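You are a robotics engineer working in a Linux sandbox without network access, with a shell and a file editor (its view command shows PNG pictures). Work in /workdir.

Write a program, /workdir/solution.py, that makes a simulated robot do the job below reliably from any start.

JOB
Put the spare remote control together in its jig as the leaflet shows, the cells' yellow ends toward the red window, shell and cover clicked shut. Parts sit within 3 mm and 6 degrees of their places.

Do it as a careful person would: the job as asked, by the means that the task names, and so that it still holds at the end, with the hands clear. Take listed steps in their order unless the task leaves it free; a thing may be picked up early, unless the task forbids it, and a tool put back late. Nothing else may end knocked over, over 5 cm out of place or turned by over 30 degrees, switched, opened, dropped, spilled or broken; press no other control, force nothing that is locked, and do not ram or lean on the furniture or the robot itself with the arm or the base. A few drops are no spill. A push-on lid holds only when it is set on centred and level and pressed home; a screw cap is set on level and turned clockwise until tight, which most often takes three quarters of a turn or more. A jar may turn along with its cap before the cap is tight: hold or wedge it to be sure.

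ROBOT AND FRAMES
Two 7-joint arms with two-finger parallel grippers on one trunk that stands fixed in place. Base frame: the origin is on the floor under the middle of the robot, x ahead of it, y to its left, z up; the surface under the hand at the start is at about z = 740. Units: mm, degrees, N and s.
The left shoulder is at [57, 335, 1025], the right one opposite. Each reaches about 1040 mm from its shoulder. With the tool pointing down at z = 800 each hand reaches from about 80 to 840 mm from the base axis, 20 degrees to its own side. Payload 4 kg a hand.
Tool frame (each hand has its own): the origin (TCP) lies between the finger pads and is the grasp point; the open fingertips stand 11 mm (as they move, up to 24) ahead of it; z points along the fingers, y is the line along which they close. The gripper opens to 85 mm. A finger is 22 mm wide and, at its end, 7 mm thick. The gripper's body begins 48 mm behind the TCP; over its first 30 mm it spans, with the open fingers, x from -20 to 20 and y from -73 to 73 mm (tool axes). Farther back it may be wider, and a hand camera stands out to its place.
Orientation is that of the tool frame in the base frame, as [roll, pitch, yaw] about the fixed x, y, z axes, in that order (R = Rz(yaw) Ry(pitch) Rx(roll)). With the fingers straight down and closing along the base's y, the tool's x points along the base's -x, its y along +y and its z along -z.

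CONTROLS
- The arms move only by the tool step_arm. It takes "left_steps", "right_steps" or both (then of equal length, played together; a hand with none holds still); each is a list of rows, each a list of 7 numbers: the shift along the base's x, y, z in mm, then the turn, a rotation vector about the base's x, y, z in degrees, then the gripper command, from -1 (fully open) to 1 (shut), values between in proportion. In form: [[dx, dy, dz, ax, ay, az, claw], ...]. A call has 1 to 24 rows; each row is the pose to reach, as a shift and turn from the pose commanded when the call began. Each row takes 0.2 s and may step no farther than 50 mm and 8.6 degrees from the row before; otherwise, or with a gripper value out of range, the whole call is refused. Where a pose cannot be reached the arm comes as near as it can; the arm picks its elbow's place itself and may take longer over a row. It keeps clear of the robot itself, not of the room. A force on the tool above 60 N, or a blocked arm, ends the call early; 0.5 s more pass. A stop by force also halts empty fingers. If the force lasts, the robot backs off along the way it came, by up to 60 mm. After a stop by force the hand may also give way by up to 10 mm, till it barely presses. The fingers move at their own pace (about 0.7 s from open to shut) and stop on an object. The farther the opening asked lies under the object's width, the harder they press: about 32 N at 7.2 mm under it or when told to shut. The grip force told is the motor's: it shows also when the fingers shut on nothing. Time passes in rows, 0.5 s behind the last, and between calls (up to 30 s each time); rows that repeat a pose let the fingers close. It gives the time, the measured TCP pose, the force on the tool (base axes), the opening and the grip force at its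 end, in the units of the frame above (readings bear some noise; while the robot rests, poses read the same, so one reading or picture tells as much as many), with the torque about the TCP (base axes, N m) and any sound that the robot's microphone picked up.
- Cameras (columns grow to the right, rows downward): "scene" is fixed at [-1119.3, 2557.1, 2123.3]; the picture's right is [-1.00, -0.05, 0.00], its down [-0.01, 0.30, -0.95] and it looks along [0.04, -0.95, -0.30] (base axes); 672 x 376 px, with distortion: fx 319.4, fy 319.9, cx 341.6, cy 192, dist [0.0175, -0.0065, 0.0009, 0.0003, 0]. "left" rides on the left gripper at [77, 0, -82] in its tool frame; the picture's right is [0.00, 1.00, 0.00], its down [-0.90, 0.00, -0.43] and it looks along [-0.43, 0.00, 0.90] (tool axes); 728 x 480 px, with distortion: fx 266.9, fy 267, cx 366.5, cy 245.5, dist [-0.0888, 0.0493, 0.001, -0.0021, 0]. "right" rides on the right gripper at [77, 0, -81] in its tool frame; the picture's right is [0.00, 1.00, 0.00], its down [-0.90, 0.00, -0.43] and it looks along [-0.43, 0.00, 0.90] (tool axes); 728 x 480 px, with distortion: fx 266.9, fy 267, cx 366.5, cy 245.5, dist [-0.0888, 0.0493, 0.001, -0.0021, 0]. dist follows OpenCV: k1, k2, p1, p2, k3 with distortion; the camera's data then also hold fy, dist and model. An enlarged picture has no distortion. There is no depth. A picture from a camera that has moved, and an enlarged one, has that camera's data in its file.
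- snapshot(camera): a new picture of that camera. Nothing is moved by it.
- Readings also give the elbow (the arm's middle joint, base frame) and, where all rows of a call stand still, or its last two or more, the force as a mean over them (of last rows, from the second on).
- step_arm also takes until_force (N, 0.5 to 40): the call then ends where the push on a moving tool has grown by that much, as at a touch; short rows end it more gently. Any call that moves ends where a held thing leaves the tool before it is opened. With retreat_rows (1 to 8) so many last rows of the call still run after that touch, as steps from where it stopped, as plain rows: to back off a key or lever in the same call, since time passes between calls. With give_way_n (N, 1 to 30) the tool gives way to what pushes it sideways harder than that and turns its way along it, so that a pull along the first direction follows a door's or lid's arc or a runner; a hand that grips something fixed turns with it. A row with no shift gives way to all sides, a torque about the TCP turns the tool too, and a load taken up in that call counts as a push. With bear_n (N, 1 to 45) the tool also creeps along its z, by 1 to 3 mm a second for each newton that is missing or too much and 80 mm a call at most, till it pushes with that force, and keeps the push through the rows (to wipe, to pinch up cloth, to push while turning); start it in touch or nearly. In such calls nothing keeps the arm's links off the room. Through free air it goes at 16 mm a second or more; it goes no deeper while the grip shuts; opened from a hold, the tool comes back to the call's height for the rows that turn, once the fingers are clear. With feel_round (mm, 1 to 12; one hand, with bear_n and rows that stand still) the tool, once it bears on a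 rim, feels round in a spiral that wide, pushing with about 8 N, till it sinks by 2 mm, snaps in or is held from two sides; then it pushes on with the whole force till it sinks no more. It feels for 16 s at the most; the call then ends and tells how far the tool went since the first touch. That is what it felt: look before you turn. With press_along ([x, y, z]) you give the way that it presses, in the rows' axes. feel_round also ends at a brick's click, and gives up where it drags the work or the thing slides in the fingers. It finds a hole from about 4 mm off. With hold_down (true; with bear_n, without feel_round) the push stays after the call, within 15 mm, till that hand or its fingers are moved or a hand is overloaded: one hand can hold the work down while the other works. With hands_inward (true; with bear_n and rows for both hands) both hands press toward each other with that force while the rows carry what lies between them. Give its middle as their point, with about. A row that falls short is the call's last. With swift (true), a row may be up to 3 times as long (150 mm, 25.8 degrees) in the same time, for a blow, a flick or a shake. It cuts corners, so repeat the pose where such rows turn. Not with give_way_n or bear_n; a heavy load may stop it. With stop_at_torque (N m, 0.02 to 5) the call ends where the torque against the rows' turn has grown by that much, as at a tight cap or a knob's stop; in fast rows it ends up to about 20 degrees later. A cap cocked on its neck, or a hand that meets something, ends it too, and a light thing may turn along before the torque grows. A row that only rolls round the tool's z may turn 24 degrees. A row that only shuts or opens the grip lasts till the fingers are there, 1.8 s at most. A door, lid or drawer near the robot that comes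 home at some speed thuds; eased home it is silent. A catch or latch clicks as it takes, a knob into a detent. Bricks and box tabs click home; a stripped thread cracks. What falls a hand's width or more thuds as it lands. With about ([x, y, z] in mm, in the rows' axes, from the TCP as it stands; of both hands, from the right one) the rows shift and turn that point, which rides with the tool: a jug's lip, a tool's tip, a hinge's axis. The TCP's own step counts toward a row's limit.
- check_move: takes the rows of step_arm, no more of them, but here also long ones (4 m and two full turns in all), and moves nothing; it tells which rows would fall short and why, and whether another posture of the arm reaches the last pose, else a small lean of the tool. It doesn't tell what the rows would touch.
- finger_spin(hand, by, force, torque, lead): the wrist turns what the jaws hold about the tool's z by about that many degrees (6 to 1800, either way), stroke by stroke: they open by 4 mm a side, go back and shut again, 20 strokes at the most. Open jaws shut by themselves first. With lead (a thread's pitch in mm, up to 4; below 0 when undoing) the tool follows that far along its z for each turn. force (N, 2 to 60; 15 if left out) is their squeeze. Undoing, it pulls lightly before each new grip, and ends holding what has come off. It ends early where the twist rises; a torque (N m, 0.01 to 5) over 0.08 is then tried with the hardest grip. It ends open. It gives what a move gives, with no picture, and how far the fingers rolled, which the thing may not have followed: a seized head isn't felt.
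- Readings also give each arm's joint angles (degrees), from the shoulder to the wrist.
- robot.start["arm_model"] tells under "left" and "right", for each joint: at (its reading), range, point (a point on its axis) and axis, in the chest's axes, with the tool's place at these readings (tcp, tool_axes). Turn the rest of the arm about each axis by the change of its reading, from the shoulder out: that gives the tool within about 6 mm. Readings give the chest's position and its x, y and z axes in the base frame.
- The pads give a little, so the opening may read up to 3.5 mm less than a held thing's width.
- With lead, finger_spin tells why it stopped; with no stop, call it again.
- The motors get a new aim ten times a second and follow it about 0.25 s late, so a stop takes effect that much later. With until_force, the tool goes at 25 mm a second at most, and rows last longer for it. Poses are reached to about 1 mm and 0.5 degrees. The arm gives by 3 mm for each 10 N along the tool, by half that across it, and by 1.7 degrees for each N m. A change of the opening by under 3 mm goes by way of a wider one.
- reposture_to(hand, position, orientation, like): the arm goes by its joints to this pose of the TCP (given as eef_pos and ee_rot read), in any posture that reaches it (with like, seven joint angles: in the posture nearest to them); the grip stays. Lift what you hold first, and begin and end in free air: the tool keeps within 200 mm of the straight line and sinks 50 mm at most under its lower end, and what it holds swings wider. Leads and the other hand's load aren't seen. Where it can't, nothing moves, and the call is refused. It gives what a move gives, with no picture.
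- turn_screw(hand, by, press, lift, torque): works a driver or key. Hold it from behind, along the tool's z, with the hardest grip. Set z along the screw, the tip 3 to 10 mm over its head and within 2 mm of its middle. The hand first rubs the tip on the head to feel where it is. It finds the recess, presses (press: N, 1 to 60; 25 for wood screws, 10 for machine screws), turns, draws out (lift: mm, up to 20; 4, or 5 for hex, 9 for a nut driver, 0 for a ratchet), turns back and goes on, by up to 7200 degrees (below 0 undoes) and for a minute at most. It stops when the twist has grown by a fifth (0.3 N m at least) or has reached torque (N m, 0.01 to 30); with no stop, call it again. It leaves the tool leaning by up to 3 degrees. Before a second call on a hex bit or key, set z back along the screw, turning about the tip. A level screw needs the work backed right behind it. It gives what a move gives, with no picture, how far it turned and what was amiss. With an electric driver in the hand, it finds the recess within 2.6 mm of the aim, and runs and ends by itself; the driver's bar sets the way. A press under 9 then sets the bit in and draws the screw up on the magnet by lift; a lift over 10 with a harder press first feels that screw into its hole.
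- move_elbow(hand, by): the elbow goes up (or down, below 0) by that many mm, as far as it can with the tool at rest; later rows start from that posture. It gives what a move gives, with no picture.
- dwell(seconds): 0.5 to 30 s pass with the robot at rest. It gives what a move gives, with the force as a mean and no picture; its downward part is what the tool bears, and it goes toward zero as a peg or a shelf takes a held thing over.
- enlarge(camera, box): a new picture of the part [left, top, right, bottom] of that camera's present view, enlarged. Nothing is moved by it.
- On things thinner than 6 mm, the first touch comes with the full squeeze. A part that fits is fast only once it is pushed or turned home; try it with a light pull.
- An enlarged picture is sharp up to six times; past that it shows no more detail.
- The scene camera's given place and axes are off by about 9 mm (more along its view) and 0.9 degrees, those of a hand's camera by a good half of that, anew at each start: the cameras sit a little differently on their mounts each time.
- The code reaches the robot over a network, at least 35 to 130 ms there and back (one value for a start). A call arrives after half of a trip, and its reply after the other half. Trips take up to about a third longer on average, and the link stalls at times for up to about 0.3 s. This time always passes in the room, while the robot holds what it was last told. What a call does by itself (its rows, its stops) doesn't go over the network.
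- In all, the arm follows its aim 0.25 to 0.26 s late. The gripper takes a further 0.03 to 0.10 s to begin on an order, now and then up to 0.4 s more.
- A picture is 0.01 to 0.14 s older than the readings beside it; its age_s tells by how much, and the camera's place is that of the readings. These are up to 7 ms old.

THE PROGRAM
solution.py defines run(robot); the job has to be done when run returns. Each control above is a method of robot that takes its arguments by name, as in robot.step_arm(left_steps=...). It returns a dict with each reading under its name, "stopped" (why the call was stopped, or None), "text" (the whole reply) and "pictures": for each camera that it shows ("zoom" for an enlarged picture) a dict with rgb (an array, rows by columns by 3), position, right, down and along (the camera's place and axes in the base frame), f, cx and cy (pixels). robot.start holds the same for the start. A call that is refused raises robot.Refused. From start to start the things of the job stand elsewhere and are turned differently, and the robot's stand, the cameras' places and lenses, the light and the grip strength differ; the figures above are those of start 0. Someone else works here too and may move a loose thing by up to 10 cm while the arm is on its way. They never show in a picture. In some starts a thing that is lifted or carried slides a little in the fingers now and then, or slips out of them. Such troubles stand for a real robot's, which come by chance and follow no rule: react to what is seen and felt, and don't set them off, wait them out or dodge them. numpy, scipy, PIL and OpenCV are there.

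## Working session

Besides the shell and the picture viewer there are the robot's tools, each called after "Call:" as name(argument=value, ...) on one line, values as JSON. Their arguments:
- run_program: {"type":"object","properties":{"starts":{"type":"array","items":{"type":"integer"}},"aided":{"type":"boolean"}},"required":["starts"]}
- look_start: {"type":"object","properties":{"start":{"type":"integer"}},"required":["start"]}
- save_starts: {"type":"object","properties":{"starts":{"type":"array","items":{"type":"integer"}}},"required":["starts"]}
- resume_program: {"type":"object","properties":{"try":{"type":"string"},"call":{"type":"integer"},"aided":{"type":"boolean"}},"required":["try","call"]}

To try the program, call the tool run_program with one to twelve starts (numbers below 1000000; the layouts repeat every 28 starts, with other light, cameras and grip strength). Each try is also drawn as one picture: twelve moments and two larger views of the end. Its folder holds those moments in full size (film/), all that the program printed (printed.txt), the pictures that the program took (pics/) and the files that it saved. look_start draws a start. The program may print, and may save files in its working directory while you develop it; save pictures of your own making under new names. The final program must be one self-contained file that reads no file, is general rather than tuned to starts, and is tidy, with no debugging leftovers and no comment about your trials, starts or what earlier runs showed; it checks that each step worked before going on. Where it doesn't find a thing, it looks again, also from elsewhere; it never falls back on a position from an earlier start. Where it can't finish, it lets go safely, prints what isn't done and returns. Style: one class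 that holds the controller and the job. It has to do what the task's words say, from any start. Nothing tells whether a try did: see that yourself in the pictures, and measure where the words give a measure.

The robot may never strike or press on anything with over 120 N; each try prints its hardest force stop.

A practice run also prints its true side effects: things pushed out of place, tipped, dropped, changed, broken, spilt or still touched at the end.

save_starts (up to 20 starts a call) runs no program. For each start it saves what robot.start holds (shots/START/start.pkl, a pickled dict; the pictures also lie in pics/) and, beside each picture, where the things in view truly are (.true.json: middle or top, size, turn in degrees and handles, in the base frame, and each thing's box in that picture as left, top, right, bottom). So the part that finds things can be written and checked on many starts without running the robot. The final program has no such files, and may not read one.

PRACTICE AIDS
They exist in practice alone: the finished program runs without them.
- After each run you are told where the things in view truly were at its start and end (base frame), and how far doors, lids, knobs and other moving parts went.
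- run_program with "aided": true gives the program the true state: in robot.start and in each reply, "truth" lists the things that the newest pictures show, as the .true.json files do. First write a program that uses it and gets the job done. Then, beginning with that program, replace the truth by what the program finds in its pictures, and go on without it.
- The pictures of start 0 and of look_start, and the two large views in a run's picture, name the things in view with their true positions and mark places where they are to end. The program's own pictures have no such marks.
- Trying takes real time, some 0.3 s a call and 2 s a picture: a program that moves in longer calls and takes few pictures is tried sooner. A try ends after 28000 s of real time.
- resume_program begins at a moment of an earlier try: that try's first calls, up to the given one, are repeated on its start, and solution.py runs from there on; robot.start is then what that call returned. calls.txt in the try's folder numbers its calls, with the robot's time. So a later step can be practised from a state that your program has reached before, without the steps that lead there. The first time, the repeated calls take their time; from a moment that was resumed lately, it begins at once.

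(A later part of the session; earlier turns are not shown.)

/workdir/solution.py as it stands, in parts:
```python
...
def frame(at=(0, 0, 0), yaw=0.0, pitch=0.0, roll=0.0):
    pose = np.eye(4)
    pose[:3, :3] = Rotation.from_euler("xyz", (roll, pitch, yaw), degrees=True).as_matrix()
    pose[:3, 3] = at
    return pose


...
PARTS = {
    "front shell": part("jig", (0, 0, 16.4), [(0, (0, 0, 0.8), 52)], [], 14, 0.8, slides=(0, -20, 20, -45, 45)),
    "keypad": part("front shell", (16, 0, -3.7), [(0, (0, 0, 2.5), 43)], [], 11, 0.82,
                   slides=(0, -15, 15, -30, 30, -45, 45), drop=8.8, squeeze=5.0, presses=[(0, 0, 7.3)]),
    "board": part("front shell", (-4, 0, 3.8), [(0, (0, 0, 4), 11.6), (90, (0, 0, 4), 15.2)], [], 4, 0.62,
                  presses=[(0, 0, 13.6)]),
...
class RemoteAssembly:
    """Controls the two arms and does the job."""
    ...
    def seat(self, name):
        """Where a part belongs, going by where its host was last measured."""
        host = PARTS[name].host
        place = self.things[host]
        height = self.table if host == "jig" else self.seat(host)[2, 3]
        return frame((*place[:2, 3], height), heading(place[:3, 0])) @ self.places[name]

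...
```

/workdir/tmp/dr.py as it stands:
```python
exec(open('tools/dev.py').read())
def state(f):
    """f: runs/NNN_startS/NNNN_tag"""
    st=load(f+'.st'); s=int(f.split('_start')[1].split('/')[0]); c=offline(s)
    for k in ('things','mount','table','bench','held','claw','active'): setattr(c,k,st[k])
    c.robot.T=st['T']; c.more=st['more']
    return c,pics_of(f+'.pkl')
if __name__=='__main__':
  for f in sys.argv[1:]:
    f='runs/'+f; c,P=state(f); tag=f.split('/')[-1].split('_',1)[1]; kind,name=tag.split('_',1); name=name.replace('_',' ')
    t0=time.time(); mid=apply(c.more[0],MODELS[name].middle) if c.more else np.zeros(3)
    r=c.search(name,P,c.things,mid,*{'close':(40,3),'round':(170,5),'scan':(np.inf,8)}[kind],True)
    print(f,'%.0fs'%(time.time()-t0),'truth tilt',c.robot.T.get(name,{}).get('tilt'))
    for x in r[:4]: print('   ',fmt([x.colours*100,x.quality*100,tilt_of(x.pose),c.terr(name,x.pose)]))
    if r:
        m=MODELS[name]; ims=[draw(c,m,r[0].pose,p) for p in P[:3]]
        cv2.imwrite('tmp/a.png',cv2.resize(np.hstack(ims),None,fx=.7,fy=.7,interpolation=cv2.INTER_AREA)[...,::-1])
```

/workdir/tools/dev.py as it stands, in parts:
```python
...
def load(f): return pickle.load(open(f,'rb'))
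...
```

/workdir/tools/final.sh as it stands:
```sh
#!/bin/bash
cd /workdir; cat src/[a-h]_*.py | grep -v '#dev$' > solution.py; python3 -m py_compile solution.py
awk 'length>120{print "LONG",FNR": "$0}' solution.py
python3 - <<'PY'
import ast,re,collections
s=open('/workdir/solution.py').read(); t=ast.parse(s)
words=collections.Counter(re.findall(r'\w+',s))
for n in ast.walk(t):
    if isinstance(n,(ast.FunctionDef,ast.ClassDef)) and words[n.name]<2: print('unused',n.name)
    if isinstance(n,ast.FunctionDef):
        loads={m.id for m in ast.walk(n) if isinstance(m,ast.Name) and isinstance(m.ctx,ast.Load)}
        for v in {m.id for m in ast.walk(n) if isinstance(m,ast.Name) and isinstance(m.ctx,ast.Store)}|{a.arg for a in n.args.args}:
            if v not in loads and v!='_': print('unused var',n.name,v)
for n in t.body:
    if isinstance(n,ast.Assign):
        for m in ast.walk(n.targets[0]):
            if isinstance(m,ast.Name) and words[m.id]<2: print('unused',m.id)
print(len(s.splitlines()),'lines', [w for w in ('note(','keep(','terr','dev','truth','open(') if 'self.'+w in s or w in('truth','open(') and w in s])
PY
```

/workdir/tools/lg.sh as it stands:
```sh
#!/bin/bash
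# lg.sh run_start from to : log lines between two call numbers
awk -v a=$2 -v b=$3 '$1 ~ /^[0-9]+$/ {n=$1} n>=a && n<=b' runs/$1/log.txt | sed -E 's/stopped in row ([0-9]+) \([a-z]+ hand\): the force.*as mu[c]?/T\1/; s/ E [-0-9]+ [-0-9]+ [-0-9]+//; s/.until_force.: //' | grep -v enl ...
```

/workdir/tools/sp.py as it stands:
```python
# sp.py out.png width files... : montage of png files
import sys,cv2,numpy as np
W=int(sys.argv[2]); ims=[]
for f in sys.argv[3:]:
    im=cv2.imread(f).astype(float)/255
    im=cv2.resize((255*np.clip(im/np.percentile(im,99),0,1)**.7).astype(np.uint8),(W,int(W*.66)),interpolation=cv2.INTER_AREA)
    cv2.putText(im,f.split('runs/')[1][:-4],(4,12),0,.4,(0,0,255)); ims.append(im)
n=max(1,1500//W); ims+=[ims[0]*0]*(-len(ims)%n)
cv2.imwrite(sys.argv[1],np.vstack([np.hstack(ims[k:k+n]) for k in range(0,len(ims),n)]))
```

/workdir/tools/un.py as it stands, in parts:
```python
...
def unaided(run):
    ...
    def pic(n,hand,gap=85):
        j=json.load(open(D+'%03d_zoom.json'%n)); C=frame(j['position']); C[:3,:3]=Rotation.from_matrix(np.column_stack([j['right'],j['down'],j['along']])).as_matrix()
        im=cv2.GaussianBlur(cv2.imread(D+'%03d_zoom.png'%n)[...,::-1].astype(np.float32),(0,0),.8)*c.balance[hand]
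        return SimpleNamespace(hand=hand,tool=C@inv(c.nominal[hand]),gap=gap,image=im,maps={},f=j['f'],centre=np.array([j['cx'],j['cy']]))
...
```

View /workdir/tmp/v.png

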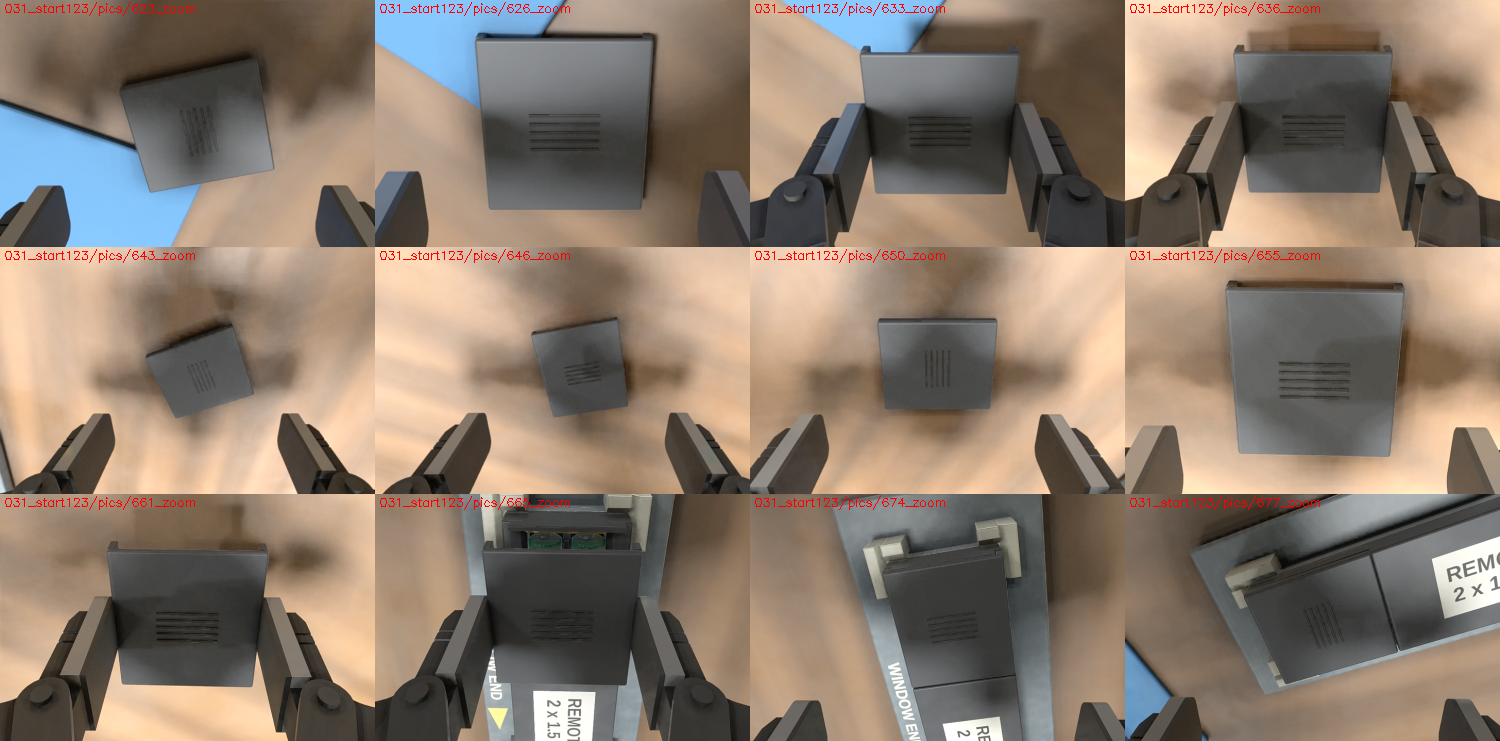

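```bash
cd /workdir; P=runs/031_start111/pics; python3 tools/sp.py tmp/v.png 375 $P/{325,331,335,346,349,352,371,380,388,390,400,403}_zoom.png; ls runs/031_start123/pics/*_zoom.png | sed 's/.*\///; s/_zoom.png//' | tr '\n' ' '
```

```text
001 006 008 011 016 018 020 022 026 029 032 036 040 044 050 053 056 059 063 067 073 077 080 084 090 093 100 104 107 111 114 118 124 126 145 148 152 155 158 162 168 170 182 186 190 193 197 200 206 208 221 225 228 231 234 238 245 249 263 266 270 273 276 280 287 291 305 308 311 313 316 320 322 325 328 331 335 338 341 344 347 351 354 357 360 363 367 369 380 383 387 389 392 395 397 400 404 407 410 413 421 424 427 430 433 436 440 443 446 450 456 461 468 471 474 480 487 491 506 509 512 516 519 521 527 533 536 539 543 546 549 552 558 560 576 579 583 586 592 594 609 612 617 620 623 626 633 636 643 646 650 655 661 665 674 677 
```

View /workdir/tmp/v.png

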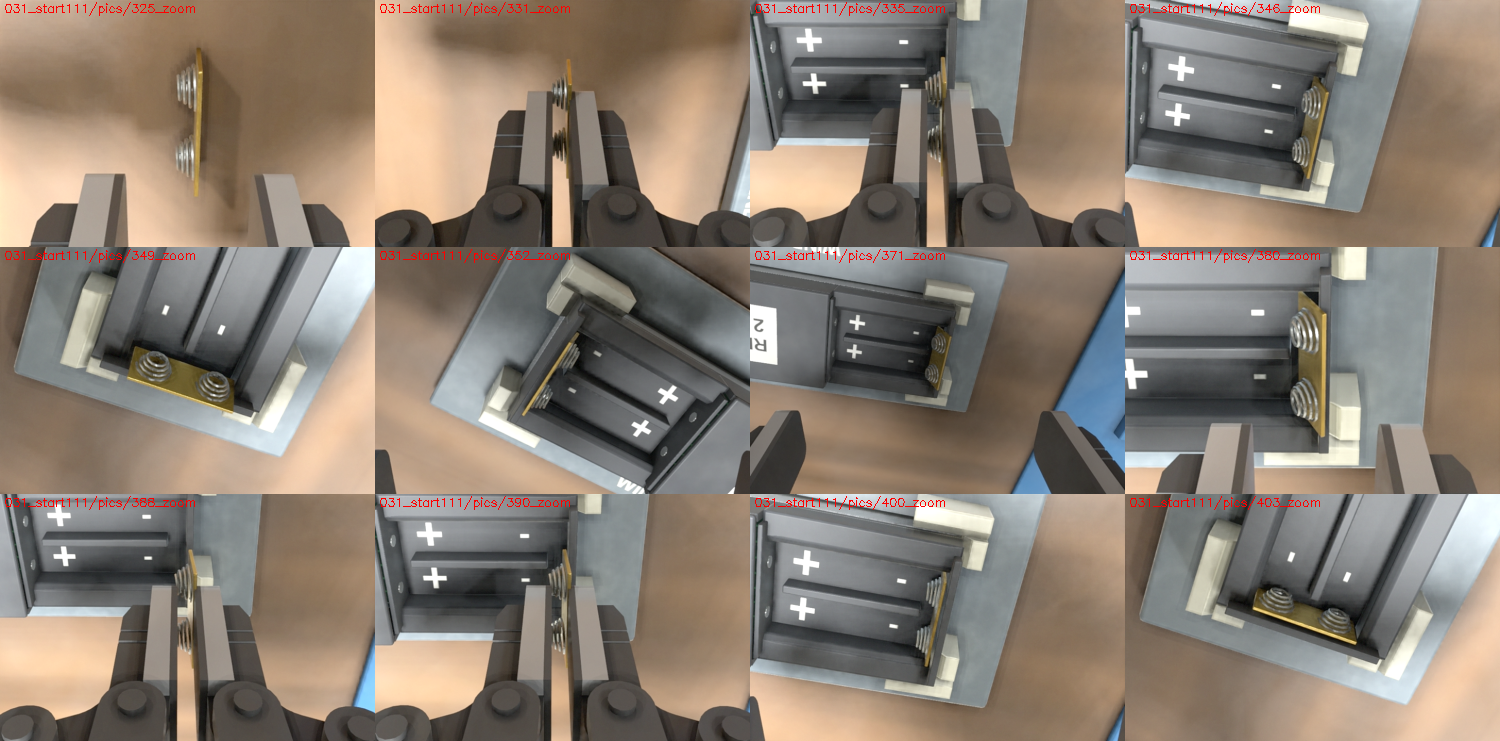

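```bash
cd /workdir; ls runs/030_start48 | grep -i "cover\|second"; grep -n "set second\|cover" runs/030_start48/notes.txt | cut -c1-100 | head; grep -c . runs/030_start48/calls.txt; sed -n 462,472p runs/030_start48/calls.txt;  tools/lg.sh 030_start48 462 472
```

```text
0392_close_second_cell.pkl
0392_close_second_cell.st
0395_hover_second_cell.pkl
0395_hover_second_cell.st
0403_held_second_cell.pkl
0403_held_second_cell.st
0414_round_second_cell.pkl
0414_round_second_cell.st
0422_close_second_cell.pkl
0422_close_second_cell.st
0425_hover_second_cell.pkl
0425_hover_second_cell.st
0431_held_second_cell.pkl
0431_held_second_cell.st
0435_held_second_cell.pkl
0435_held_second_cell.st
0451_set_second_cell.pkl
0451_set_second_cell.st
0460_close_cover.pkl
0460_close_cover.st
0469_round_cover.pkl
0469_round_cover.st
0478_close_cover.pkl
0478_close_cover.st
0481_hover_cover.pkl
0481_hover_cover.st
0487_held_cover.pkl
0487_held_cover.st
0491_held_cover.pkl
0491_held_cover.st
0506_set_cover.pkl
0506_set_cover.st
7:51 found cover 1.2 0.86 [-0.9 0.4 -0.0 0.9 7.0]
153:451 set second cell [1.0 0.1 0.0 0.0 -0.1 -0.4] 0.74 truth [-0.5 0.7 -0.3 1.2 79.0]
154:460 seen cover [81.9 49.30 5.9 [0.1 0.1 0.6 0.5 7.0]]
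155:478 seen cover [91.7 64.91 6.4 [0.1 0.0 -0.2 0.6 7.0]]
156:478 located cover [0.1 0.0 -0.2 0.6 7.0]
157:478 plan cover right 3.9 52 68 True 0.5
158:481 hover cover [0.3 0.1 -0.6 -0.5 -0.7 -0.1] 0.91
160:485 grip cover [-0.1 -0.2 -0.7 -0.1 -0.1 -0.1] 52.0
161:487 held cover [0.1 0.4 0.0 -0.1 -0.0 -0.0] 0.90 [0.1 0.3 -0.0 -0.5 -0.1 -0.3] 0.91 52.0
162:491 held cover [-0.0 0.4 0.0 -0.1 -0.3 -0.1] 0.84 [0.1 0.4 -0.0 -0.4 -0.1 0.0] 0.94 52.0
509
462 1097.6 s step_arm
463 1097.8 s enlarge
464 1101.8 s reposture_to
465 1103.6 s step_arm
466 1103.8 s enlarge
467 1109.6 s reposture_to
468 1111.1 s step_arm
469 1111.3 s enlarge
470 1120.8 s reposture_to
471 1122.3 s step_arm
472 1122.5 s enlarge
462 t1098 step r 3 P 658.2 -201.1 926.3 R 171.3 5.2 128.1 g 85.3 F 1 0 1 J 12 39 -2 73 2 58 115  
464 t1102 repo r 0 P 657.9 -200.8 926.7 R 171.0 -4.7 70.1 g 85.3 F 0 0 0 J 13 39 0 73 1 58 57  
465 t1104 step r 2 P 732.5 -187.1 934.5 R 180.0 0.2 68.4 g 85.3 F 0 0 1 J 12 63 1 22 -1 95 57  
467 t1110 repo r 0 P 732.4 -187.0 934.1 R 179.9 0.1 -25.4 g 85.3 F 0 -0 1 J 12 63 3 22 -3 95 -37  
468 t1111 step r 2 P 728.8 -256.8 937.6 R -173.4 -7.7 -31.9 g 85.3 F -0 0 1 J 6 48 0 54 -1 68 -37  
470 t1121 repo r 0 P 729.0 -257.2 938.7 R -173.8 8.2 -133.7 g 85.3 F -1 0 -1 J 6 48 1 55 -2 68 -139  
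471 t1122 step r 3 P 726.7 -227.6 824.6 R -179.8 0.0 -131.4 g 85.3 F -0 -1 -1 J 9 62 2 44 -2 74 -139  
```

```bash
cd /workdir; OMP_NUM_THREADS=1 python3 tools/rs.py 030_start48/0478_close_cover cover; cat >> solution.py <<'E'

_insert=RemoteAssembly.insert
def insert(c,goal):
    c.tries=getattr(c,'tries',0)+1
    PARTS['cover'].shove=(0,0) if c.tries==1 else (5,1.5)
    back=3.3 if c.tries==1 else 2
    return _insert(c,frame(-back*c.seat('cover')[:3,0])@goal)
RemoteAssembly.insert=insert
E
```

```text
(no output)
```

Call:
resume_program(try="030_start48", call=478, aided=true)

```text
start 48: the program ran to its end; ended at 1308 s after 98 calls; force stops 0; side effects: none; picture: runs/035_start48/film.png
truly, at the start (base frame, mm): front shell middle [625.0, 218.0, 757.0], turned -86.0 degrees; rubber keypad middle [706.0, 207.0, 757.0], turned -86.0 degrees; green circuit board middle [840.0, 310.0, 751.0], turned 179.0 degrees; red window middle [645.0, -365.0, 755.0], turned -90.0 degrees; spring contact middle [498.0, -289.0, 747.0], turned 37.0 degrees; back shell middle [805.0, -38.0, 750.0], turned -91.0 degrees; battery cell middle [623.0, -430.0, 752.0], turned -31.0 degrees; battery cell middle [632.0, -193.0, 747.0], turned -176.0 degrees; battery cover middle [721.0, -231.0, 751.0], turned 138.0 degrees; keypad mat middle [705.0, 223.0, 746.0], turned -86.0 degrees; battery mat middle [720.0, -330.0, 753.0], turned -90.0 degrees; remote jig middle [680.0, -50.0, 755.0], turned -90.0 degrees
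truly, at the end (base frame, mm): front shell middle [680.0, -51.0, 760.0], turned -90.0 degrees; rubber keypad middle [680.0, -66.0, 757.0], turned -89.0 degrees; green circuit board middle [680.0, -46.0, 767.0], turned -90.0 degrees; red window middle [680.0, -133.0, 769.0], turned -90.0 degrees; spring contact middle [679.0, 34.0, 772.0], turned -91.0 degrees; back shell middle [680.0, -51.0, 773.0], turned -90.0 degrees; battery cell middle [689.0, 6.0, 773.0], turned -90.0 degrees; battery cell middle [671.0, 6.0, 773.0], turned -90.0 degrees; battery cover middle [680.0, 9.0, 779.0], turned 90.0 degrees; remote jig middle [680.0, -50.0, 755.0], turned -90.0 degrees; keypad mat middle [705.0, 223.0, 746.0], turned -86.0 degrees; remote leaflet middle [970.0, -21.0, 873.0], turned -89.0 degrees; battery mat middle [720.0, -330.0, 753.0], turned -90.0 degrees
Setback with the cover: it does not sit right
t 1308.1 clicks 4 ['front shell', 'keypad', 'board', 'window', 'back shell', 'spring', 'first cell', 'second cell', 'cover']
```

```bash
cd /workdir; tools/final.sh; tools/lg.sh 035_start48 0 200 | grep -v "## miss"
```

```text
unused run
unused __init__
1627 lines []
1 t1138 step r 2 P 715.5 -234.9 825.3 R 179.9 0.1 68.6 g 85.1 F 1 0 0 J 8 60 0 49 -0 71 60  
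2 t1143 repo r 0 P 716.1 -235.6 824.8 R 179.9 0.2 148.9 g 85.1 F 0 0 1 J 7 60 -3 49 3 71 140  
3 t1144 step r 1 P 723.5 -236.2 824.9 R 180.0 0.1 148.4 g 85.1 F -0 -1 -0 J 7 61 -3 46 3 73 139  
5 t1148 repo r 0 P 723.8 -236.1 824.8 R -180.0 0.0 68.3 g 85.1 F -0 0 1 J 8 62 1 45 -1 73 61  
6 t1149 step r 1 P 715.4 -234.7 825.5 R -180.0 0.0 68.3 g 85.1 F 0 1 0 J 8 60 1 49 -1 71 60  
8 t1155 repo r 0 P 715.1 -235.2 825.8 R -179.9 0.0 -32.2 g 85.1 F 0 -0 -0 J 8 60 1 49 -1 71 -40  
9 t1156 step r 1 P 717.8 -225.9 824.9 R -179.9 0.0 -31.6 g 85.1 F 0 -0 0 J 9 61 1 47 -1 72 -40  
## seen cover [101.7 90.30 5.4 [0.0 -0.2 -0.1 -179.8 7.0]]
## located cover [0.0 -0.2 -0.1 -179.8 7.0]
## plan cover right 2.2 52 68 True 0.5
11 t1164 step r 2 P 720.0 -227.8 804.8 R 178.0 0.2 -41.9 g 68.5 F -0 -0 -0 J 10 64 4 44 -2 74 -50  
## hover cover [-0.3 -0.1 -0.5 -0.8 0.6 0.1] 0.98
13 t1167 step r 9 P 719.2 -228.8 769.8 R 178.0 0.2 -41.9 g 68.5 F -0 1 -0 J 10 66 4 46 -2 70 -50 {6} 
14 t1168 step r 3 P 719.3 -228.8 770.3 R 178.0 0.2 -41.9 g 68.5 F 0 0 0 J 10 66 4 46 -2 70 -50  
15 t1169 step r 3 P 719.3 -228.8 770.3 R 178.0 0.2 -41.9 g 55.1 F -0 1 0 J 10 66 4 46 -2 70 -50  
16 t1171 step r 5 P 719.4 -228.7 770.5 R 178.0 0.2 -41.8 g 52.0 F 0 -1 0 J 10 66 4 46 -2 70 -50  
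## grip cover [0.2 -0.0 -0.2 0.2 -0.2 -0.2] 52.0
17 t1172 step r 4 P 718.9 -228.9 805.1 R 178.0 0.2 -41.9 g 52.0 F 1 -0 0 J 10 63 4 45 -2 74 -50  
## held cover [-0.2 -0.4 0.1 -0.2 -0.5 -0.3] 0.92 [0.0 -0.3 0.3 -0.4 -0.6 -0.5] 0.98 52.0
19 t1174 step r 2 P 719.3 -228.7 836.4 R 178.1 0.1 -41.9 g 52.0 F -0 -1 -0 J 10 62 4 42 -2 77 -50  
20 t1178 repo r 0 P 719.3 -228.8 835.4 R 178.9 -1.7 -105.9 g 52.0 F -0 0 0 J 10 62 3 42 -1 78 -114  
21 t1181 step r 11 P 681.2 13.4 817.5 R -180.0 5.6 -89.4 g 52.0 F -0 -0 -0 J 26 67 -3 34 -2 76 -116  
## held cover [-0.1 -0.3 0.0 -0.2 -0.6 -0.3] 0.94 [0.1 -0.4 0.3 -0.5 -0.7 -0.3] 0.98 52.0
23 t1182 step r 3 P 680.9 13.5 808.1 R -179.9 5.6 -89.5 g 52.0 F 0 -0 0 J 26 68 -3 35 -2 75 -116  
24 t1184 step r 3 P 680.3 13.2 808.0 R -180.0 5.6 -89.5 g 52.0 F 0 0 0 J 26 68 -3 36 -2 75 -116  
25 t1185 step r 2 P 680.2 13.4 808.3 R -179.1 6.4 -89.3 g 52.0 F 0 1 0 J 26 66 -3 38 -2 72 -116  
26 t1186 step r 2 P 680.1 13.6 808.1 R -179.2 5.3 -89.4 g 52.0 F 1 -1 0 J 26 67 -3 37 -2 73 -116  
27 t1188 step r 8 P 681.3 14.0 800.1 R -179.1 5.4 -89.3 g 52.0 F -1 -0 1 J 26 68 -2 37 -2 72 -116 {4} T8
## down cover [0 0] 0.0 [-0.5 1.1 0.8 0.7 -0.4 0.2]
28 t1189 step r 4 P 680.9 13.2 799.8 R -179.1 5.4 -89.3 g 58.2 F -0 -0 0 J 26 67 -2 37 -2 72 -116  
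29 t1191 step r 4 P 680.9 12.8 834.1 R -179.1 5.4 -89.3 g 58.2 F -0 0 0 J 26 66 -2 35 -2 76 -116  
30 t1192 step r 1 P 679.3 8.0 831.5 R -179.9 0.0 -89.8 g 0.1 F 1 -1 1 J 29 69 0 28 -0 84 -118  
31 t1196 step r 17 P 679.2 7.4 806.7 R -179.9 0.0 -89.8 g 0.1 F -0 -1 0 J 29 70 0 30 -0 80 -118 {8} T17
32 t1197 step r 3 P 679.2 7.2 831.1 R -179.9 0.0 -89.8 g 0.1 F 0 1 -1 J 29 69 0 28 -0 83 -118  
## press cover [8] -0.6 3
33 t1198 step r 1 P 679.6 9.9 832.0 R -179.9 0.0 -89.8 g 0.1 F -0 -0 -0 J 29 69 0 27 -0 84 -118  
34 t1202 step r 17 P 680.6 9.9 806.7 R -179.9 0.0 -89.8 g 0.1 F -0 -0 0 J 29 70 1 29 -1 81 -118 {3} T16
35 t1204 step r 10 P 680.9 10.3 805.6 R -179.4 0.3 -89.6 g 0.1 F -6 -3 22 J 29 70 1 30 -1 80 -118 {35.0} 
36 t1206 step r 5 P 679.4 7.8 831.8 R -179.9 0.0 -89.8 g 0.1 F -0 1 1 J 29 69 1 28 -1 84 -118  
## press cover [3 35.0] -0.6 3
## SETBACK cover it does not sit right
37 t1207 step r 2 P 679.4 7.9 831.8 R -179.9 0.0 -89.8 g 0.1 F 1 0 0 J 29 69 1 28 -1 84 -118  
38 t1208 step r 3 P 679.8 17.6 853.8 R -179.9 0.1 -71.3 g 85.1 F -0 0 0 J 29 70 -1 20 1 89 -101  
40 t1214 repo r 0 P 680.5 18.2 854.0 R -179.9 0.0 29.1 g 85.1 F 0 1 0 J 29 71 -2 20 2 90 -0  
41 t1215 step r 1 P 673.6 11.8 853.7 R -179.9 -0.1 29.0 g 85.1 F -0 -0 1 J 28 68 -2 27 2 86 -0  
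43 t1221 repo r 0 P 674.4 11.8 853.6 R 179.7 0.0 129.7 g 85.1 F -0 0 1 J 28 67 -3 27 2 85 100  
44 t1221 step r 1 P 681.3 6.7 853.7 R 179.8 0.0 129.2 g 85.1 F 0 -0 0 J 28 69 -2 24 2 87 100  
## seen cover [97.4 72.62 0.8 [-0.5 -0.2 0.4 -179.4 0.0]]
## located cover [-0.5 -0.2 1.5 -179.4 0.0]
## plan cover left 5.4 52 68 True 0.2
46 t1233 step r 13 P 358.4 -445.8 940.7 R 179.8 -0.4 79.2 g 85.1 F -0 -0 0 J -9 9 15 118 -4 53 105  
47 t1235 repo l 0 P 359.8 445.8 939.6 R 179.8 0.2 136.7 g 85.0 F 0 1 0 J -22 10 -1 118 0 52 -115  
48 t1238 step l 13 P 682.1 14.2 834.0 R -179.2 5.2 91.4 g 68.0 F 1 0 0 J 21 66 -14 36 8 77 -120  
## hover cover [0.9 0.5 -1.2 0.8 -0.2 -0.3] 0.79
50 t1241 step l 9 P 681.1 11.8 799.9 R -179.2 5.3 91.5 g 68.0 F -0 -0 -1 J 21 67 -14 39 8 73 -120 {6} 
51 t1242 step l 3 P 681.1 11.8 800.0 R -179.3 5.4 91.5 g 68.0 F -0 -0 1 J 21 67 -14 39 8 73 -120  
52 t1244 step l 3 P 681.1 11.8 800.0 R -179.3 5.4 91.5 g 55.0 F 0 0 0 J 21 67 -14 39 8 73 -120  
53 t1245 step l 5 P 681.1 11.8 800.1 R -179.3 5.3 91.5 g 52.1 F -0 0 0 J 21 67 -14 39 8 73 -120  
## grip cover [0.1 0.3 -0.1 0.0 0.0 0.2] 52.1
54 t1247 step l 4 P 680.8 11.3 834.7 R -179.3 5.4 91.5 g 52.1 F -0 0 -0 J 21 65 -14 37 8 77 -120  
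## held cover [-0.1 -0.1 -0.0 0.0 1.3 0.1] 0.76 [-0.1 0.4 -1.0 -0.1 -0.9 0.1] 0.86 52.1
56 t1248 step l 1 P 680.1 9.3 818.1 R 180.0 6.2 90.1 g 52.1 F -0 0 -1 J 21 65 -14 40 8 72 -119  
## held cover [1.3 0.2 0.0 0.0 -2.2 -0.1] 0.72 [0.5 0.3 0.0 -0.2 -4.0 -0.0] 0.86 52.1
58 t1249 step l 3 P 679.6 11.3 807.1 R -179.8 2.8 90.2 g 52.1 F -1 0 -1 J 23 67 -12 37 9 75 -120  
59 t1250 step l 3 P 679.7 11.4 807.8 R -179.9 2.9 90.2 g 52.1 F 0 -0 -1 J 23 67 -12 37 9 75 -120  
60 t1251 step l 2 P 680.2 11.8 808.8 R 179.0 1.4 90.2 g 52.1 F 1 -0 -0 J 24 66 -11 38 10 74 -121  
61 t1252 step l 2 P 680.3 11.8 808.7 R -179.9 1.9 90.2 g 52.1 F -0 0 0 J 23 68 -12 36 10 76 -120  
62 t1254 step l 6 P 680.0 11.5 801.8 R -179.9 2.0 90.2 g 52.1 F -2 -0 2 J 23 68 -12 37 9 75 -120 {4} 
## down cover [0 0] 1.5 [-1.3 -0.1 2.7 -0.1 0.7 -0.1]
63 t1257 step l 11 P 680.2 7.4 801.5 R -179.8 2.1 90.1 g 52.1 F 0 3 4 J 23 68 -12 36 9 76 -120 {3} 
64 t1258 step l 3 P 680.0 7.1 801.5 R -179.7 2.4 90.0 g 52.1 F -0 0 2 J 23 68 -12 36 9 76 -120 {4} T3h
## down cover [0 0] 0.0 [3.3 -0.2 2.4 -0.3 0.3 -0.3]
65 t1259 step l 2 P 680.3 6.7 808.7 R -179.7 1.9 90.5 g 52.1 F -0 -0 -0 J 24 68 -12 34 9 77 -120  
66 t1260 step l 1 P 680.0 11.0 808.0 R 179.9 2.5 90.5 g 52.1 F 1 -1 -0 J 23 67 -12 37 9 75 -120  
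67 t1261 step l 3 P 679.9 10.8 808.1 R 179.8 2.5 90.5 g 52.1 F -0 0 0 J 23 67 -12 37 9 75 -120  
68 t1263 step l 5 P 680.2 10.5 801.7 R 179.8 2.5 90.5 g 52.1 F -0 -1 0 J 23 67 -12 38 9 74 -120 {4} 
## down cover [1 0] 1.5 [-0.1 0.2 2.6 0.2 0.2 0.2]
69 t1266 step l 11 P 679.9 7.2 801.8 R 179.9 2.5 90.5 g 52.1 F 0 0 1 J 23 68 -12 37 9 75 -120 {3} T11
70 t1267 step l 4 P 679.9 7.2 801.8 R 179.8 2.5 90.5 g 52.1 F 1 0 1 J 23 68 -12 37 9 75 -120 {4} T4h
## down cover [1 0] 0.0 [3.2 -0.1 2.7 0.2 0.2 0.2]
71 t1268 step l 2 P 680.2 6.8 807.3 R 179.8 2.5 90.5 g 52.1 F -0 0 1 J 23 67 -11 36 9 75 -120  
72 t1269 step l 2 P 680.0 13.0 807.4 R 179.8 2.5 90.5 g 52.1 F -0 -0 -1 J 23 67 -11 38 9 75 -120  
73 t1270 step l 3 P 680.0 12.8 807.3 R 179.8 2.5 90.5 g 52.1 F -0 0 -1 J 23 67 -11 38 9 75 -120  
74 t1271 step l 3 P 680.2 12.8 808.8 R 179.8 2.5 90.5 g 52.1 F -0 0 1 J 23 67 -11 38 9 75 -120  
75 t1273 step l 6 P 680.8 12.5 801.4 R 179.9 2.6 90.5 g 52.1 F -0 0 2 J 23 67 -11 38 9 74 -120 {4} 
## down cover [-1 0] 1.5 [-2.0 0.7 2.3 0.1 0.1 0.2]
76 t1276 step l 11 P 680.3 7.5 801.5 R 179.9 2.5 90.5 g 52.1 F -0 1 3 J 23 68 -11 37 9 75 -120 {3} 
77 t1277 step l 3 P 680.4 7.2 801.4 R -180.0 2.8 90.4 g 52.1 F -0 -1 1 J 23 68 -11 37 8 75 -120 {4} T3h
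## down cover [-1 0] 0.0 [3.3 0.3 2.3 0.0 -0.1 0.1]
78 t1278 step l 2 P 679.7 7.5 807.8 R 179.9 2.7 90.4 g 52.1 F 0 -0 1 J 23 67 -11 37 8 75 -120  
79 t1279 step l 1 P 679.9 12.0 817.3 R -180.0 2.7 90.4 g 52.1 F 1 -0 -0 J 23 66 -11 37 8 76 -120  
## held cover [-0.1 0.6 -0.0 -0.0 1.2 -0.2] 0.64 [0.0 0.3 -1.2 -0.1 -1.1 -0.0] 0.87 52.1
81 t1280 step l 2 P 679.4 11.0 808.2 R -179.9 3.5 90.3 g 52.1 F 1 0 -0 J 22 67 -12 38 8 74 -119  
82 t1281 step l 3 P 679.5 11.2 808.6 R -179.9 3.5 90.3 g 52.1 F 0 -1 -0 J 22 67 -12 38 8 74 -119  
83 t1282 step l 2 P 679.0 11.8 809.7 R 178.7 3.9 90.2 g 52.1 F 1 0 0 J 22 65 -12 42 8 71 -120  
84 t1283 step l 2 P 679.7 11.9 809.4 R 178.6 5.2 89.8 g 52.1 F 0 -1 -1 J 21 64 -12 43 8 69 -119  
85 t1284 step l 2 P 679.8 11.7 809.4 R 179.3 5.1 89.9 g 52.1 F -1 0 0 J 21 65 -12 42 7 71 -118  
86 t1286 step l 5 P 680.0 11.3 801.4 R 179.3 5.1 89.9 g 52.1 F 1 0 -0 J 21 66 -12 42 7 70 -118 {4} 
## down cover [0 0] 1.5 [-1.1 0.4 1.2 0.6 -1.3 -0.2]
87 t1288 step l 11 P 679.7 7.8 801.9 R 179.3 5.0 89.9 g 52.1 F -0 3 1 J 22 66 -12 41 7 71 -119 {3} 
88 t1290 step l 3 P 679.9 7.8 800.4 R 179.5 5.1 89.8 g 52.1 F -1 4 4 J 22 66 -12 41 7 71 -118 {4}  heard: snap
## down cover [0 0] 0.0 [2.4 0.2 0.2 0.4 -1.3 -0.3]
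89 t1292 step l 4 P 679.6 7.8 800.8 R 179.4 5.1 89.8 g 57.9 F -0 0 -0 J 22 66 -12 41 7 70 -119  
90 t1293 step l 4 P 679.5 6.8 832.8 R 179.4 5.1 89.8 g 57.9 F -0 1 0 J 22 64 -12 39 7 74 -119  
91 t1295 step l 1 P 679.6 9.1 831.8 R -179.9 -0.3 90.2 g 0.0 F 1 0 -0 J 25 68 -9 31 9 82 -120  
92 t1299 step l 17 P 679.9 9.6 806.9 R -179.8 -0.3 90.2 g 0.0 F -1 0 1 J 25 69 -9 33 9 79 -120 {8} T17
93 t1300 step l 3 P 679.0 9.9 831.0 R -179.8 -0.3 90.2 g 0.0 F -0 0 0 J 25 68 -9 31 8 82 -120  
## press cover [8] -0.5 4
94 t1301 step l 1 P 679.6 1.9 837.8 R 179.7 0.2 92.4 g 84.8 F 1 1 0 J 26 68 -8 30 8 82 -123  
96 t1307 repo l 0 P 679.7 1.3 838.3 R -180.0 -0.1 -7.6 g 84.8 F 1 1 1 J 28 68 -1 30 1 83 -20  
97 t1308 step l 1 P 673.6 10.5 837.6 R 179.9 -0.1 -7.5 g 84.8 F -0 0 -0 J 27 65 -1 35 1 80 -20  
## set cover [0.7 -0.2 0.0 2.1 0.8 -0.2] 0.65 truth [0.3 0.3 0.5 -179.8 0.0]
```

```bash
cd /workdir; tools/final.sh; mkdir -p tmp/src_036; cp src/[a-h]_*.py tmp/src_036/; df -h /workdir | tail -1; free -m
```

```text
unused run
unused __init__
1627 lines []
/dev/vda        252G  4.3G   77G   6% /
               total        used        free      shared  buff/cache   available
Mem:            3984         330        3693          13         168        3653
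Swap:              0           0           0
```

Call:
run_program(starts=[140,141,142,143,144,145,146])

```text
start 140: the program ran to its end; ended at 1054 s after 483 calls; force stops 0; side effects: none; picture: runs/036_start140/film.png
truly, at the start (base frame, mm): front shell middle [626.0, 368.0, 757.0], turned -93.0 degrees; rubber keypad middle [705.0, 348.0, 757.0], turned -93.0 degrees; green circuit board middle [866.0, 402.0, 750.0], turned -49.0 degrees; red window middle [656.0, -210.0, 755.0], turned -89.0 degrees; spring contact middle [680.0, -146.0, 752.0], turned -37.0 degrees; back shell middle [689.0, -333.0, 750.0], turned 5.0 degrees; battery cell middle [522.0, -73.0, 747.0], turned -42.0 degrees; battery cell middle [579.0, 73.0, 747.0], turned -27.0 degrees; battery cover middle [613.0, -146.0, 749.0], turned 120.0 degrees; keypad mat middle [706.0, 364.0, 746.0], turned -93.0 degrees; battery mat middle [730.0, -173.0, 753.0], turned -89.0 degrees; remote jig middle [680.0, 100.0, 755.0], turned -90.0 degrees
truly, at the end (base frame, mm): front shell middle [681.0, 99.0, 760.0], turned -90.0 degrees; rubber keypad middle [681.0, 84.0, 757.0], turned -90.0 degrees; green circuit board middle [681.0, 103.0, 767.0], turned -90.0 degrees; red window middle [680.0, 15.0, 769.0], turned -90.0 degrees; spring contact middle [680.0, 184.0, 772.0], turned -89.0 degrees; back shell middle [681.0, 99.0, 773.0], turned -90.0 degrees; battery cell middle [690.0, 155.0, 773.0], turned -90.0 degrees; battery cell middle [672.0, 155.0, 773.0], turned -90.0 degrees; battery cover middle [681.0, 159.0, 779.0], turned 91.0 degrees; keypad mat middle [706.0, 364.0, 746.0], turned -93.0 degrees
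The remote control is assembled.

start 141: the program ran to its end; ended at 1027 s after 456 calls; force stops 0; side effects: none; picture: runs/036_start141/film.png
truly, at the start (base frame, mm): front shell middle [540.0, 330.0, 757.0], turned -90.0 degrees; rubber keypad middle [620.0, 315.0, 757.0], turned -90.0 degrees; green circuit board middle [760.0, 391.0, 751.0], turned -60.0 degrees; red window middle [545.0, -265.0, 755.0], turned -90.0 degrees; spring contact middle [503.0, -132.0, 752.0], turned -109.0 degrees; back shell middle [741.0, -305.0, 755.0], turned 65.0 degrees; battery cell middle [437.0, -21.0, 747.0], turned 104.0 degrees; battery cell middle [714.0, -51.0, 747.0], turned 17.0 degrees; battery cover middle [569.0, -119.0, 749.0], turned 83.0 degrees; keypad mat middle [620.0, 330.0, 746.0], turned -90.0 degrees; remote jig middle [580.0, 50.0, 755.0], turned -90.0 degrees; battery mat middle [620.0, -230.0, 753.0], turned -90.0 degrees
truly, at the end (base frame, mm): front shell middle [581.0, 49.0, 760.0], turned -90.0 degrees; rubber keypad middle [580.0, 34.0, 757.0], turned -90.0 degrees; green circuit board middle [581.0, 53.0, 767.0], turned -90.0 degrees; red window middle [581.0, -36.0, 769.0], turned -90.0 degrees; spring contact middle [581.0, 134.0, 772.0], turned -90.0 degrees; back shell middle [581.0, 49.0, 773.0], turned -90.0 degrees; battery cell middle [572.0, 106.0, 773.0], turned -90.0 degrees; battery cell middle [589.0, 106.0, 773.0], turned -89.0 degrees; battery cover middle [581.0, 109.0, 779.0], turned 90.0 degrees; keypad mat middle [620.0, 330.0, 746.0], turned -90.0 degrees; battery mat middle [620.0, -230.0, 753.0], turned -90.0 degrees
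Setback with the spring: it does not sit right
Setback with the spring: the fingers missed the spring
The remote control is assembled.

start 142: the program ran to its end; ended at 1769 s after 861 calls; force stops 0; side effects: none; picture: runs/036_start142/film.png
truly, at the start (base frame, mm): front shell middle [584.0, 271.0, 757.0], turned -85.0 degrees; rubber keypad middle [665.0, 262.0, 757.0], turned -85.0 degrees; green circuit board middle [785.0, 315.0, 756.0], turned -179.0 degrees; red window middle [595.0, -315.0, 755.0], turned -90.0 degrees; spring contact middle [546.0, -102.0, 747.0], turned 53.0 degrees; back shell middle [781.0, -488.0, 750.0], turned 1.0 degrees; battery cell middle [563.0, -376.0, 752.0], turned 10.0 degrees; battery cell middle [768.0, -97.0, 747.0], turned -56.0 degrees; battery cover middle [470.0, -264.0, 744.0], turned -1.0 degrees; keypad mat middle [663.0, 278.0, 746.0], turned -85.0 degrees; remote jig middle [630.0, 0.0, 755.0], turned -90.0 degrees; battery mat middle [670.0, -280.0, 753.0], turned -90.0 degrees
truly, at the end (base frame, mm): front shell middle [631.0, 0.0, 760.0], turned -90.0 degrees; rubber keypad middle [631.0, -15.0, 757.0], turned -90.0 degrees; green circuit board middle [631.0, 4.0, 767.0], turned -90.0 degrees; red window middle [630.0, -84.0, 769.0], turned -90.0 degrees; spring contact middle [630.0, 84.0, 772.0], turned -90.0 degrees; back shell middle [631.0, 0.0, 773.0], turned -90.0 degrees; battery cell middle [639.0, 57.0, 773.0], turned -90.0 degrees; battery cell middle [622.0, 57.0, 773.0], turned -91.0 degrees; battery cover middle [630.0, 60.0, 779.0], turned -89.0 degrees; keypad mat middle [663.0, 278.0, 746.0], turned -85.0 degrees; battery mat middle [670.0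, -280.0, 753.0], turned -90.0 degrees
Setback with the board: it slipped from the fingers
Setback with the back shell: the back shell is not where it was
Setback with the first cell: the first cell does not go into its place
Setback with the first cell: it does not sit right
Setback with the first cell: the fingers missed the first cell
Setback with the cover: it slipped from the fingers
Setback with the cover: the cover does not go into its place
Setback with the cover: it does not sit right
The remote control is assembled.

start 143: the program ran to its end; ended at 979 s after 446 calls; force stops 0; side effects: none; picture: runs/036_start143/film.png
truly, at the start (base frame, mm): front shell middle [614.0, 312.0, 757.0], turned -71.0 degrees; rubber keypad middle [695.0, 323.0, 757.0], turned -71.0 degrees; green circuit board middle [777.0, 457.0, 756.0], turned 57.0 degrees; red window middle [652.0, -267.0, 755.0], turned -90.0 degrees; spring contact middle [539.0, -183.0, 747.0], turned -21.0 degrees; back shell middle [821.0, -302.0, 759.0], turned 140.0 degrees; battery cell middle [573.0, 37.0, 747.0], turned 111.0 degrees; battery cell middle [519.0, 65.0, 747.0], turned 55.0 degrees; battery cover middle [651.0, -339.0, 746.0], turned 13.0 degrees; keypad mat middle [690.0, 337.0, 746.0], turned -71.0 degrees; remote jig middle [680.0, 50.0, 755.0], turned -90.0 degrees
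truly, at the end (base frame, mm): front shell middle [680.0, 49.0, 760.0], turned -90.0 degrees; rubber keypad middle [680.0, 34.0, 757.0], turned -90.0 degrees; green circuit board middle [679.0, 54.0, 767.0], turned -90.0 degrees; red window middle [679.0, -35.0, 769.0], turned -90.0 degrees; spring contact middle [680.0, 134.0, 772.0], turned -89.0 degrees; back shell middle [680.0, 49.0, 773.0], turned -90.0 degrees; battery cell middle [671.0, 106.0, 773.0], turned -90.0 degrees; battery cell middle [688.0, 106.0, 773.0], turned -90.0 degrees; battery cover middle [679.0, 109.0, 779.0], turned -90.0 degrees; keypad mat middle [690.0, 337.0, 746.0], turned -71.0 degrees
The remote control is assembled.

start 144: the program ran to its end; ended at 1049 s after 483 calls; force stops 0; side effects: none; picture: runs/036_start144/film.png
truly, at the start (base frame, mm): front shell middle [671.0, 421.0, 757.0], turned -89.0 degrees; rubber keypad middle [751.0, 407.0, 757.0], turned -89.0 degrees; green circuit board middle [857.0, 473.0, 757.0], turned 99.0 degrees; red window middle [704.0, -154.0, 755.0], turned -86.0 degrees; spring contact middle [566.0, 31.0, 747.0], turned -157.0 degrees; back shell middle [856.0, -108.0, 759.0], turned -86.0 degrees; battery cell middle [654.0, -62.0, 752.0], turned -22.0 degrees; battery cell middle [576.0, -103.0, 747.0], turned 5.0 degrees; battery cover middle [598.0, -277.0, 744.0], turned 77.0 degrees; keypad mat middle [751.0, 422.0, 746.0], turned -89.0 degrees; remote jig middle [730.0, 150.0, 755.0], turned -90.0 degrees
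truly, at the end (base frame, mm): front shell middle [730.0, 149.0, 760.0], turned -90.0 degrees; rubber keypad middle [731.0, 134.0, 757.0], turned -90.0 degrees; green circuit board middle [731.0, 153.0, 767.0], turned -90.0 degrees; red window middle [730.0, 65.0, 769.0], turned -90.0 degrees; back shell middle [730.0, 149.0, 773.0], turned -90.0 degrees; battery cell middle [739.0, 206.0, 773.0], turned -90.0 degrees; battery cell middle [722.0, 206.0, 773.0], turned -90.0 degrees; battery cover middle [731.0, 209.0, 779.0], turned 90.0 degrees; keypad mat middle [751.0, 422.0, 746.0], turned -89.0 degrees
The remote control is assembled.

start 145: the program ran to its end; ended at 1368 s after 638 calls; force stops 0; side effects: none; picture: runs/036_start145/film.png
truly, at the start (base frame, mm): front shell middle [609.0, 298.0, 757.0], turned -101.0 degrees; rubber keypad middle [685.0, 267.0, 757.0], turned -101.0 degrees; green circuit board middle [758.0, 248.0, 760.0], turned 70.0 degrees; red window middle [645.0, -315.0, 755.0], turned -90.0 degrees; spring contact middle [546.0, -121.0, 747.0], turned -27.0 degrees; back shell middle [891.0, -286.0, 753.0], turned -7.0 degrees; battery cell middle [817.0, 20.0, 747.0], turned 60.0 degrees; battery cell middle [593.0, -226.0, 752.0], turned 4.0 degrees; battery cover middle [499.0, -369.0, 744.0], turned -128.0 degrees; keypad mat middle [688.0, 282.0, 746.0], turned -101.0 degrees; battery mat middle [720.0, -280.0, 753.0], turned -90.0 degrees; remote jig middle [680.0, 0.0, 755.0], turned -90.0 degrees
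truly, at the end (base frame, mm): front shell middle [680.0, -1.0, 760.0], turned -90.0 degrees; rubber keypad middle [680.0, -16.0, 757.0], turned -90.0 degrees; green circuit board middle [681.0, 3.0, 767.0], turned -90.0 degrees; red window middle [681.0, -85.0, 769.0], turned -90.0 degrees; spring contact middle [680.0, 84.0, 772.0], turned -90.0 degrees; back shell middle [680.0, -1.0, 773.0], turned -90.0 degrees; battery cell middle [689.0, 56.0, 773.0], turned -90.0 degrees; battery cover middle [680.0, 59.0, 779.0], turned -90.0 degrees; keypad mat middle [688.0, 282.0, 746.0], turned -101.0 degrees; battery mat middle [720.0, -280.0, 753.0], turned -90.0 degrees
Setback with the spring: it does not sit right
Setback with the spring: the fingers missed the spring
The remote control is assembled.

start 146: the program ran to its end; ended at 874 s after 410 calls; force stops 0; side effects: none; picture: runs/036_start146/film.png
truly, at the start (base frame, mm): front shell middle [590.0, 280.0, 757.0], turned -90.0 degrees; rubber keypad middle [670.0, 264.0, 757.0], turned -90.0 degrees; green circuit board middle [816.0, 326.0, 754.0], turned 27.0 degrees; red window middle [595.0, -315.0, 755.0], turned -90.0 degrees; spring contact middle [489.0, -202.0, 747.0], turned 111.0 degrees; back shell middle [714.0, -209.0, 759.0], turned -143.0 degrees; battery cell middle [517.0, -149.0, 747.0], turned 121.0 degrees; battery cell middle [581.0, -516.0, 747.0], turned 53.0 degrees; battery cover middle [507.0, -398.0, 744.0], turned 97.0 degrees; remote jig middle [630.0, 0.0, 755.0], turned -90.0 degrees; keypad mat middle [670.0, 280.0, 746.0], turned -90.0 degrees; battery mat middle [670.0, -280.0, 753.0], turned -90.0 degrees
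truly, at the end (base frame, mm): front shell middle [631.0, 0.0, 760.0], turned -90.0 degrees; rubber keypad middle [630.0, -15.0, 757.0], turned -90.0 degrees; green circuit board middle [631.0, 4.0, 767.0], turned -90.0 degrees; red window middle [631.0, -85.0, 769.0], turned -90.0 degrees; spring contact middle [630.0, 85.0, 772.0], turned -90.0 degrees; back shell middle [631.0, 0.0, 773.0], turned -90.0 degrees; battery cell middle [622.0, 56.0, 773.0], turned -90.0 degrees; battery cell middle [639.0, 56.0, 773.0], turned -90.0 degrees; battery cover middle [631.0, 59.0, 779.0], turned 90.0 degrees; keypad mat middle [670.0, 280.0, 746.0], turned -90.0 degrees; battery mat middle [670.0, -280.0, 753.0], turned -90.0 degrees
The remote control is assembled.
```

```bash
cd /workdir; cat > tools/near.py <<'E'
# near.py run x y r : zoom pictures that look within r of a point
import sys,glob,json,numpy as np
run=sys.argv[1]; x,y,r=map(float,sys.argv[2:5])
for f in sorted(glob.glob(f'/workdir/runs/{run}/pics/*_zoom.json'),key=lambda f:int(f.split('/')[-1].split('_')[0])):
    j=json.load(open(f)); p=np.array(j['position']); a=np.array(j['along'])+np.array(j['right'])*(364-j['cx'])/j['f']+np.array(j['down'])*(240-j['cy'])/j['f']
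    q=p+a*(775-p[2])/a[2]
    if np.hypot(q[0]-x,q[1]-y)<r: print(f[len('/workdir/'):-4]+'png')
E
A=$(python3 tools/near.py 036_start144 730 210 45 | tail -6); B=$(python3 tools/near.py 036_start145 680 60 45 | tail -6); python3 tools/sp.py tmp/v.png 375 $A $B
```

```text
(no output)
```

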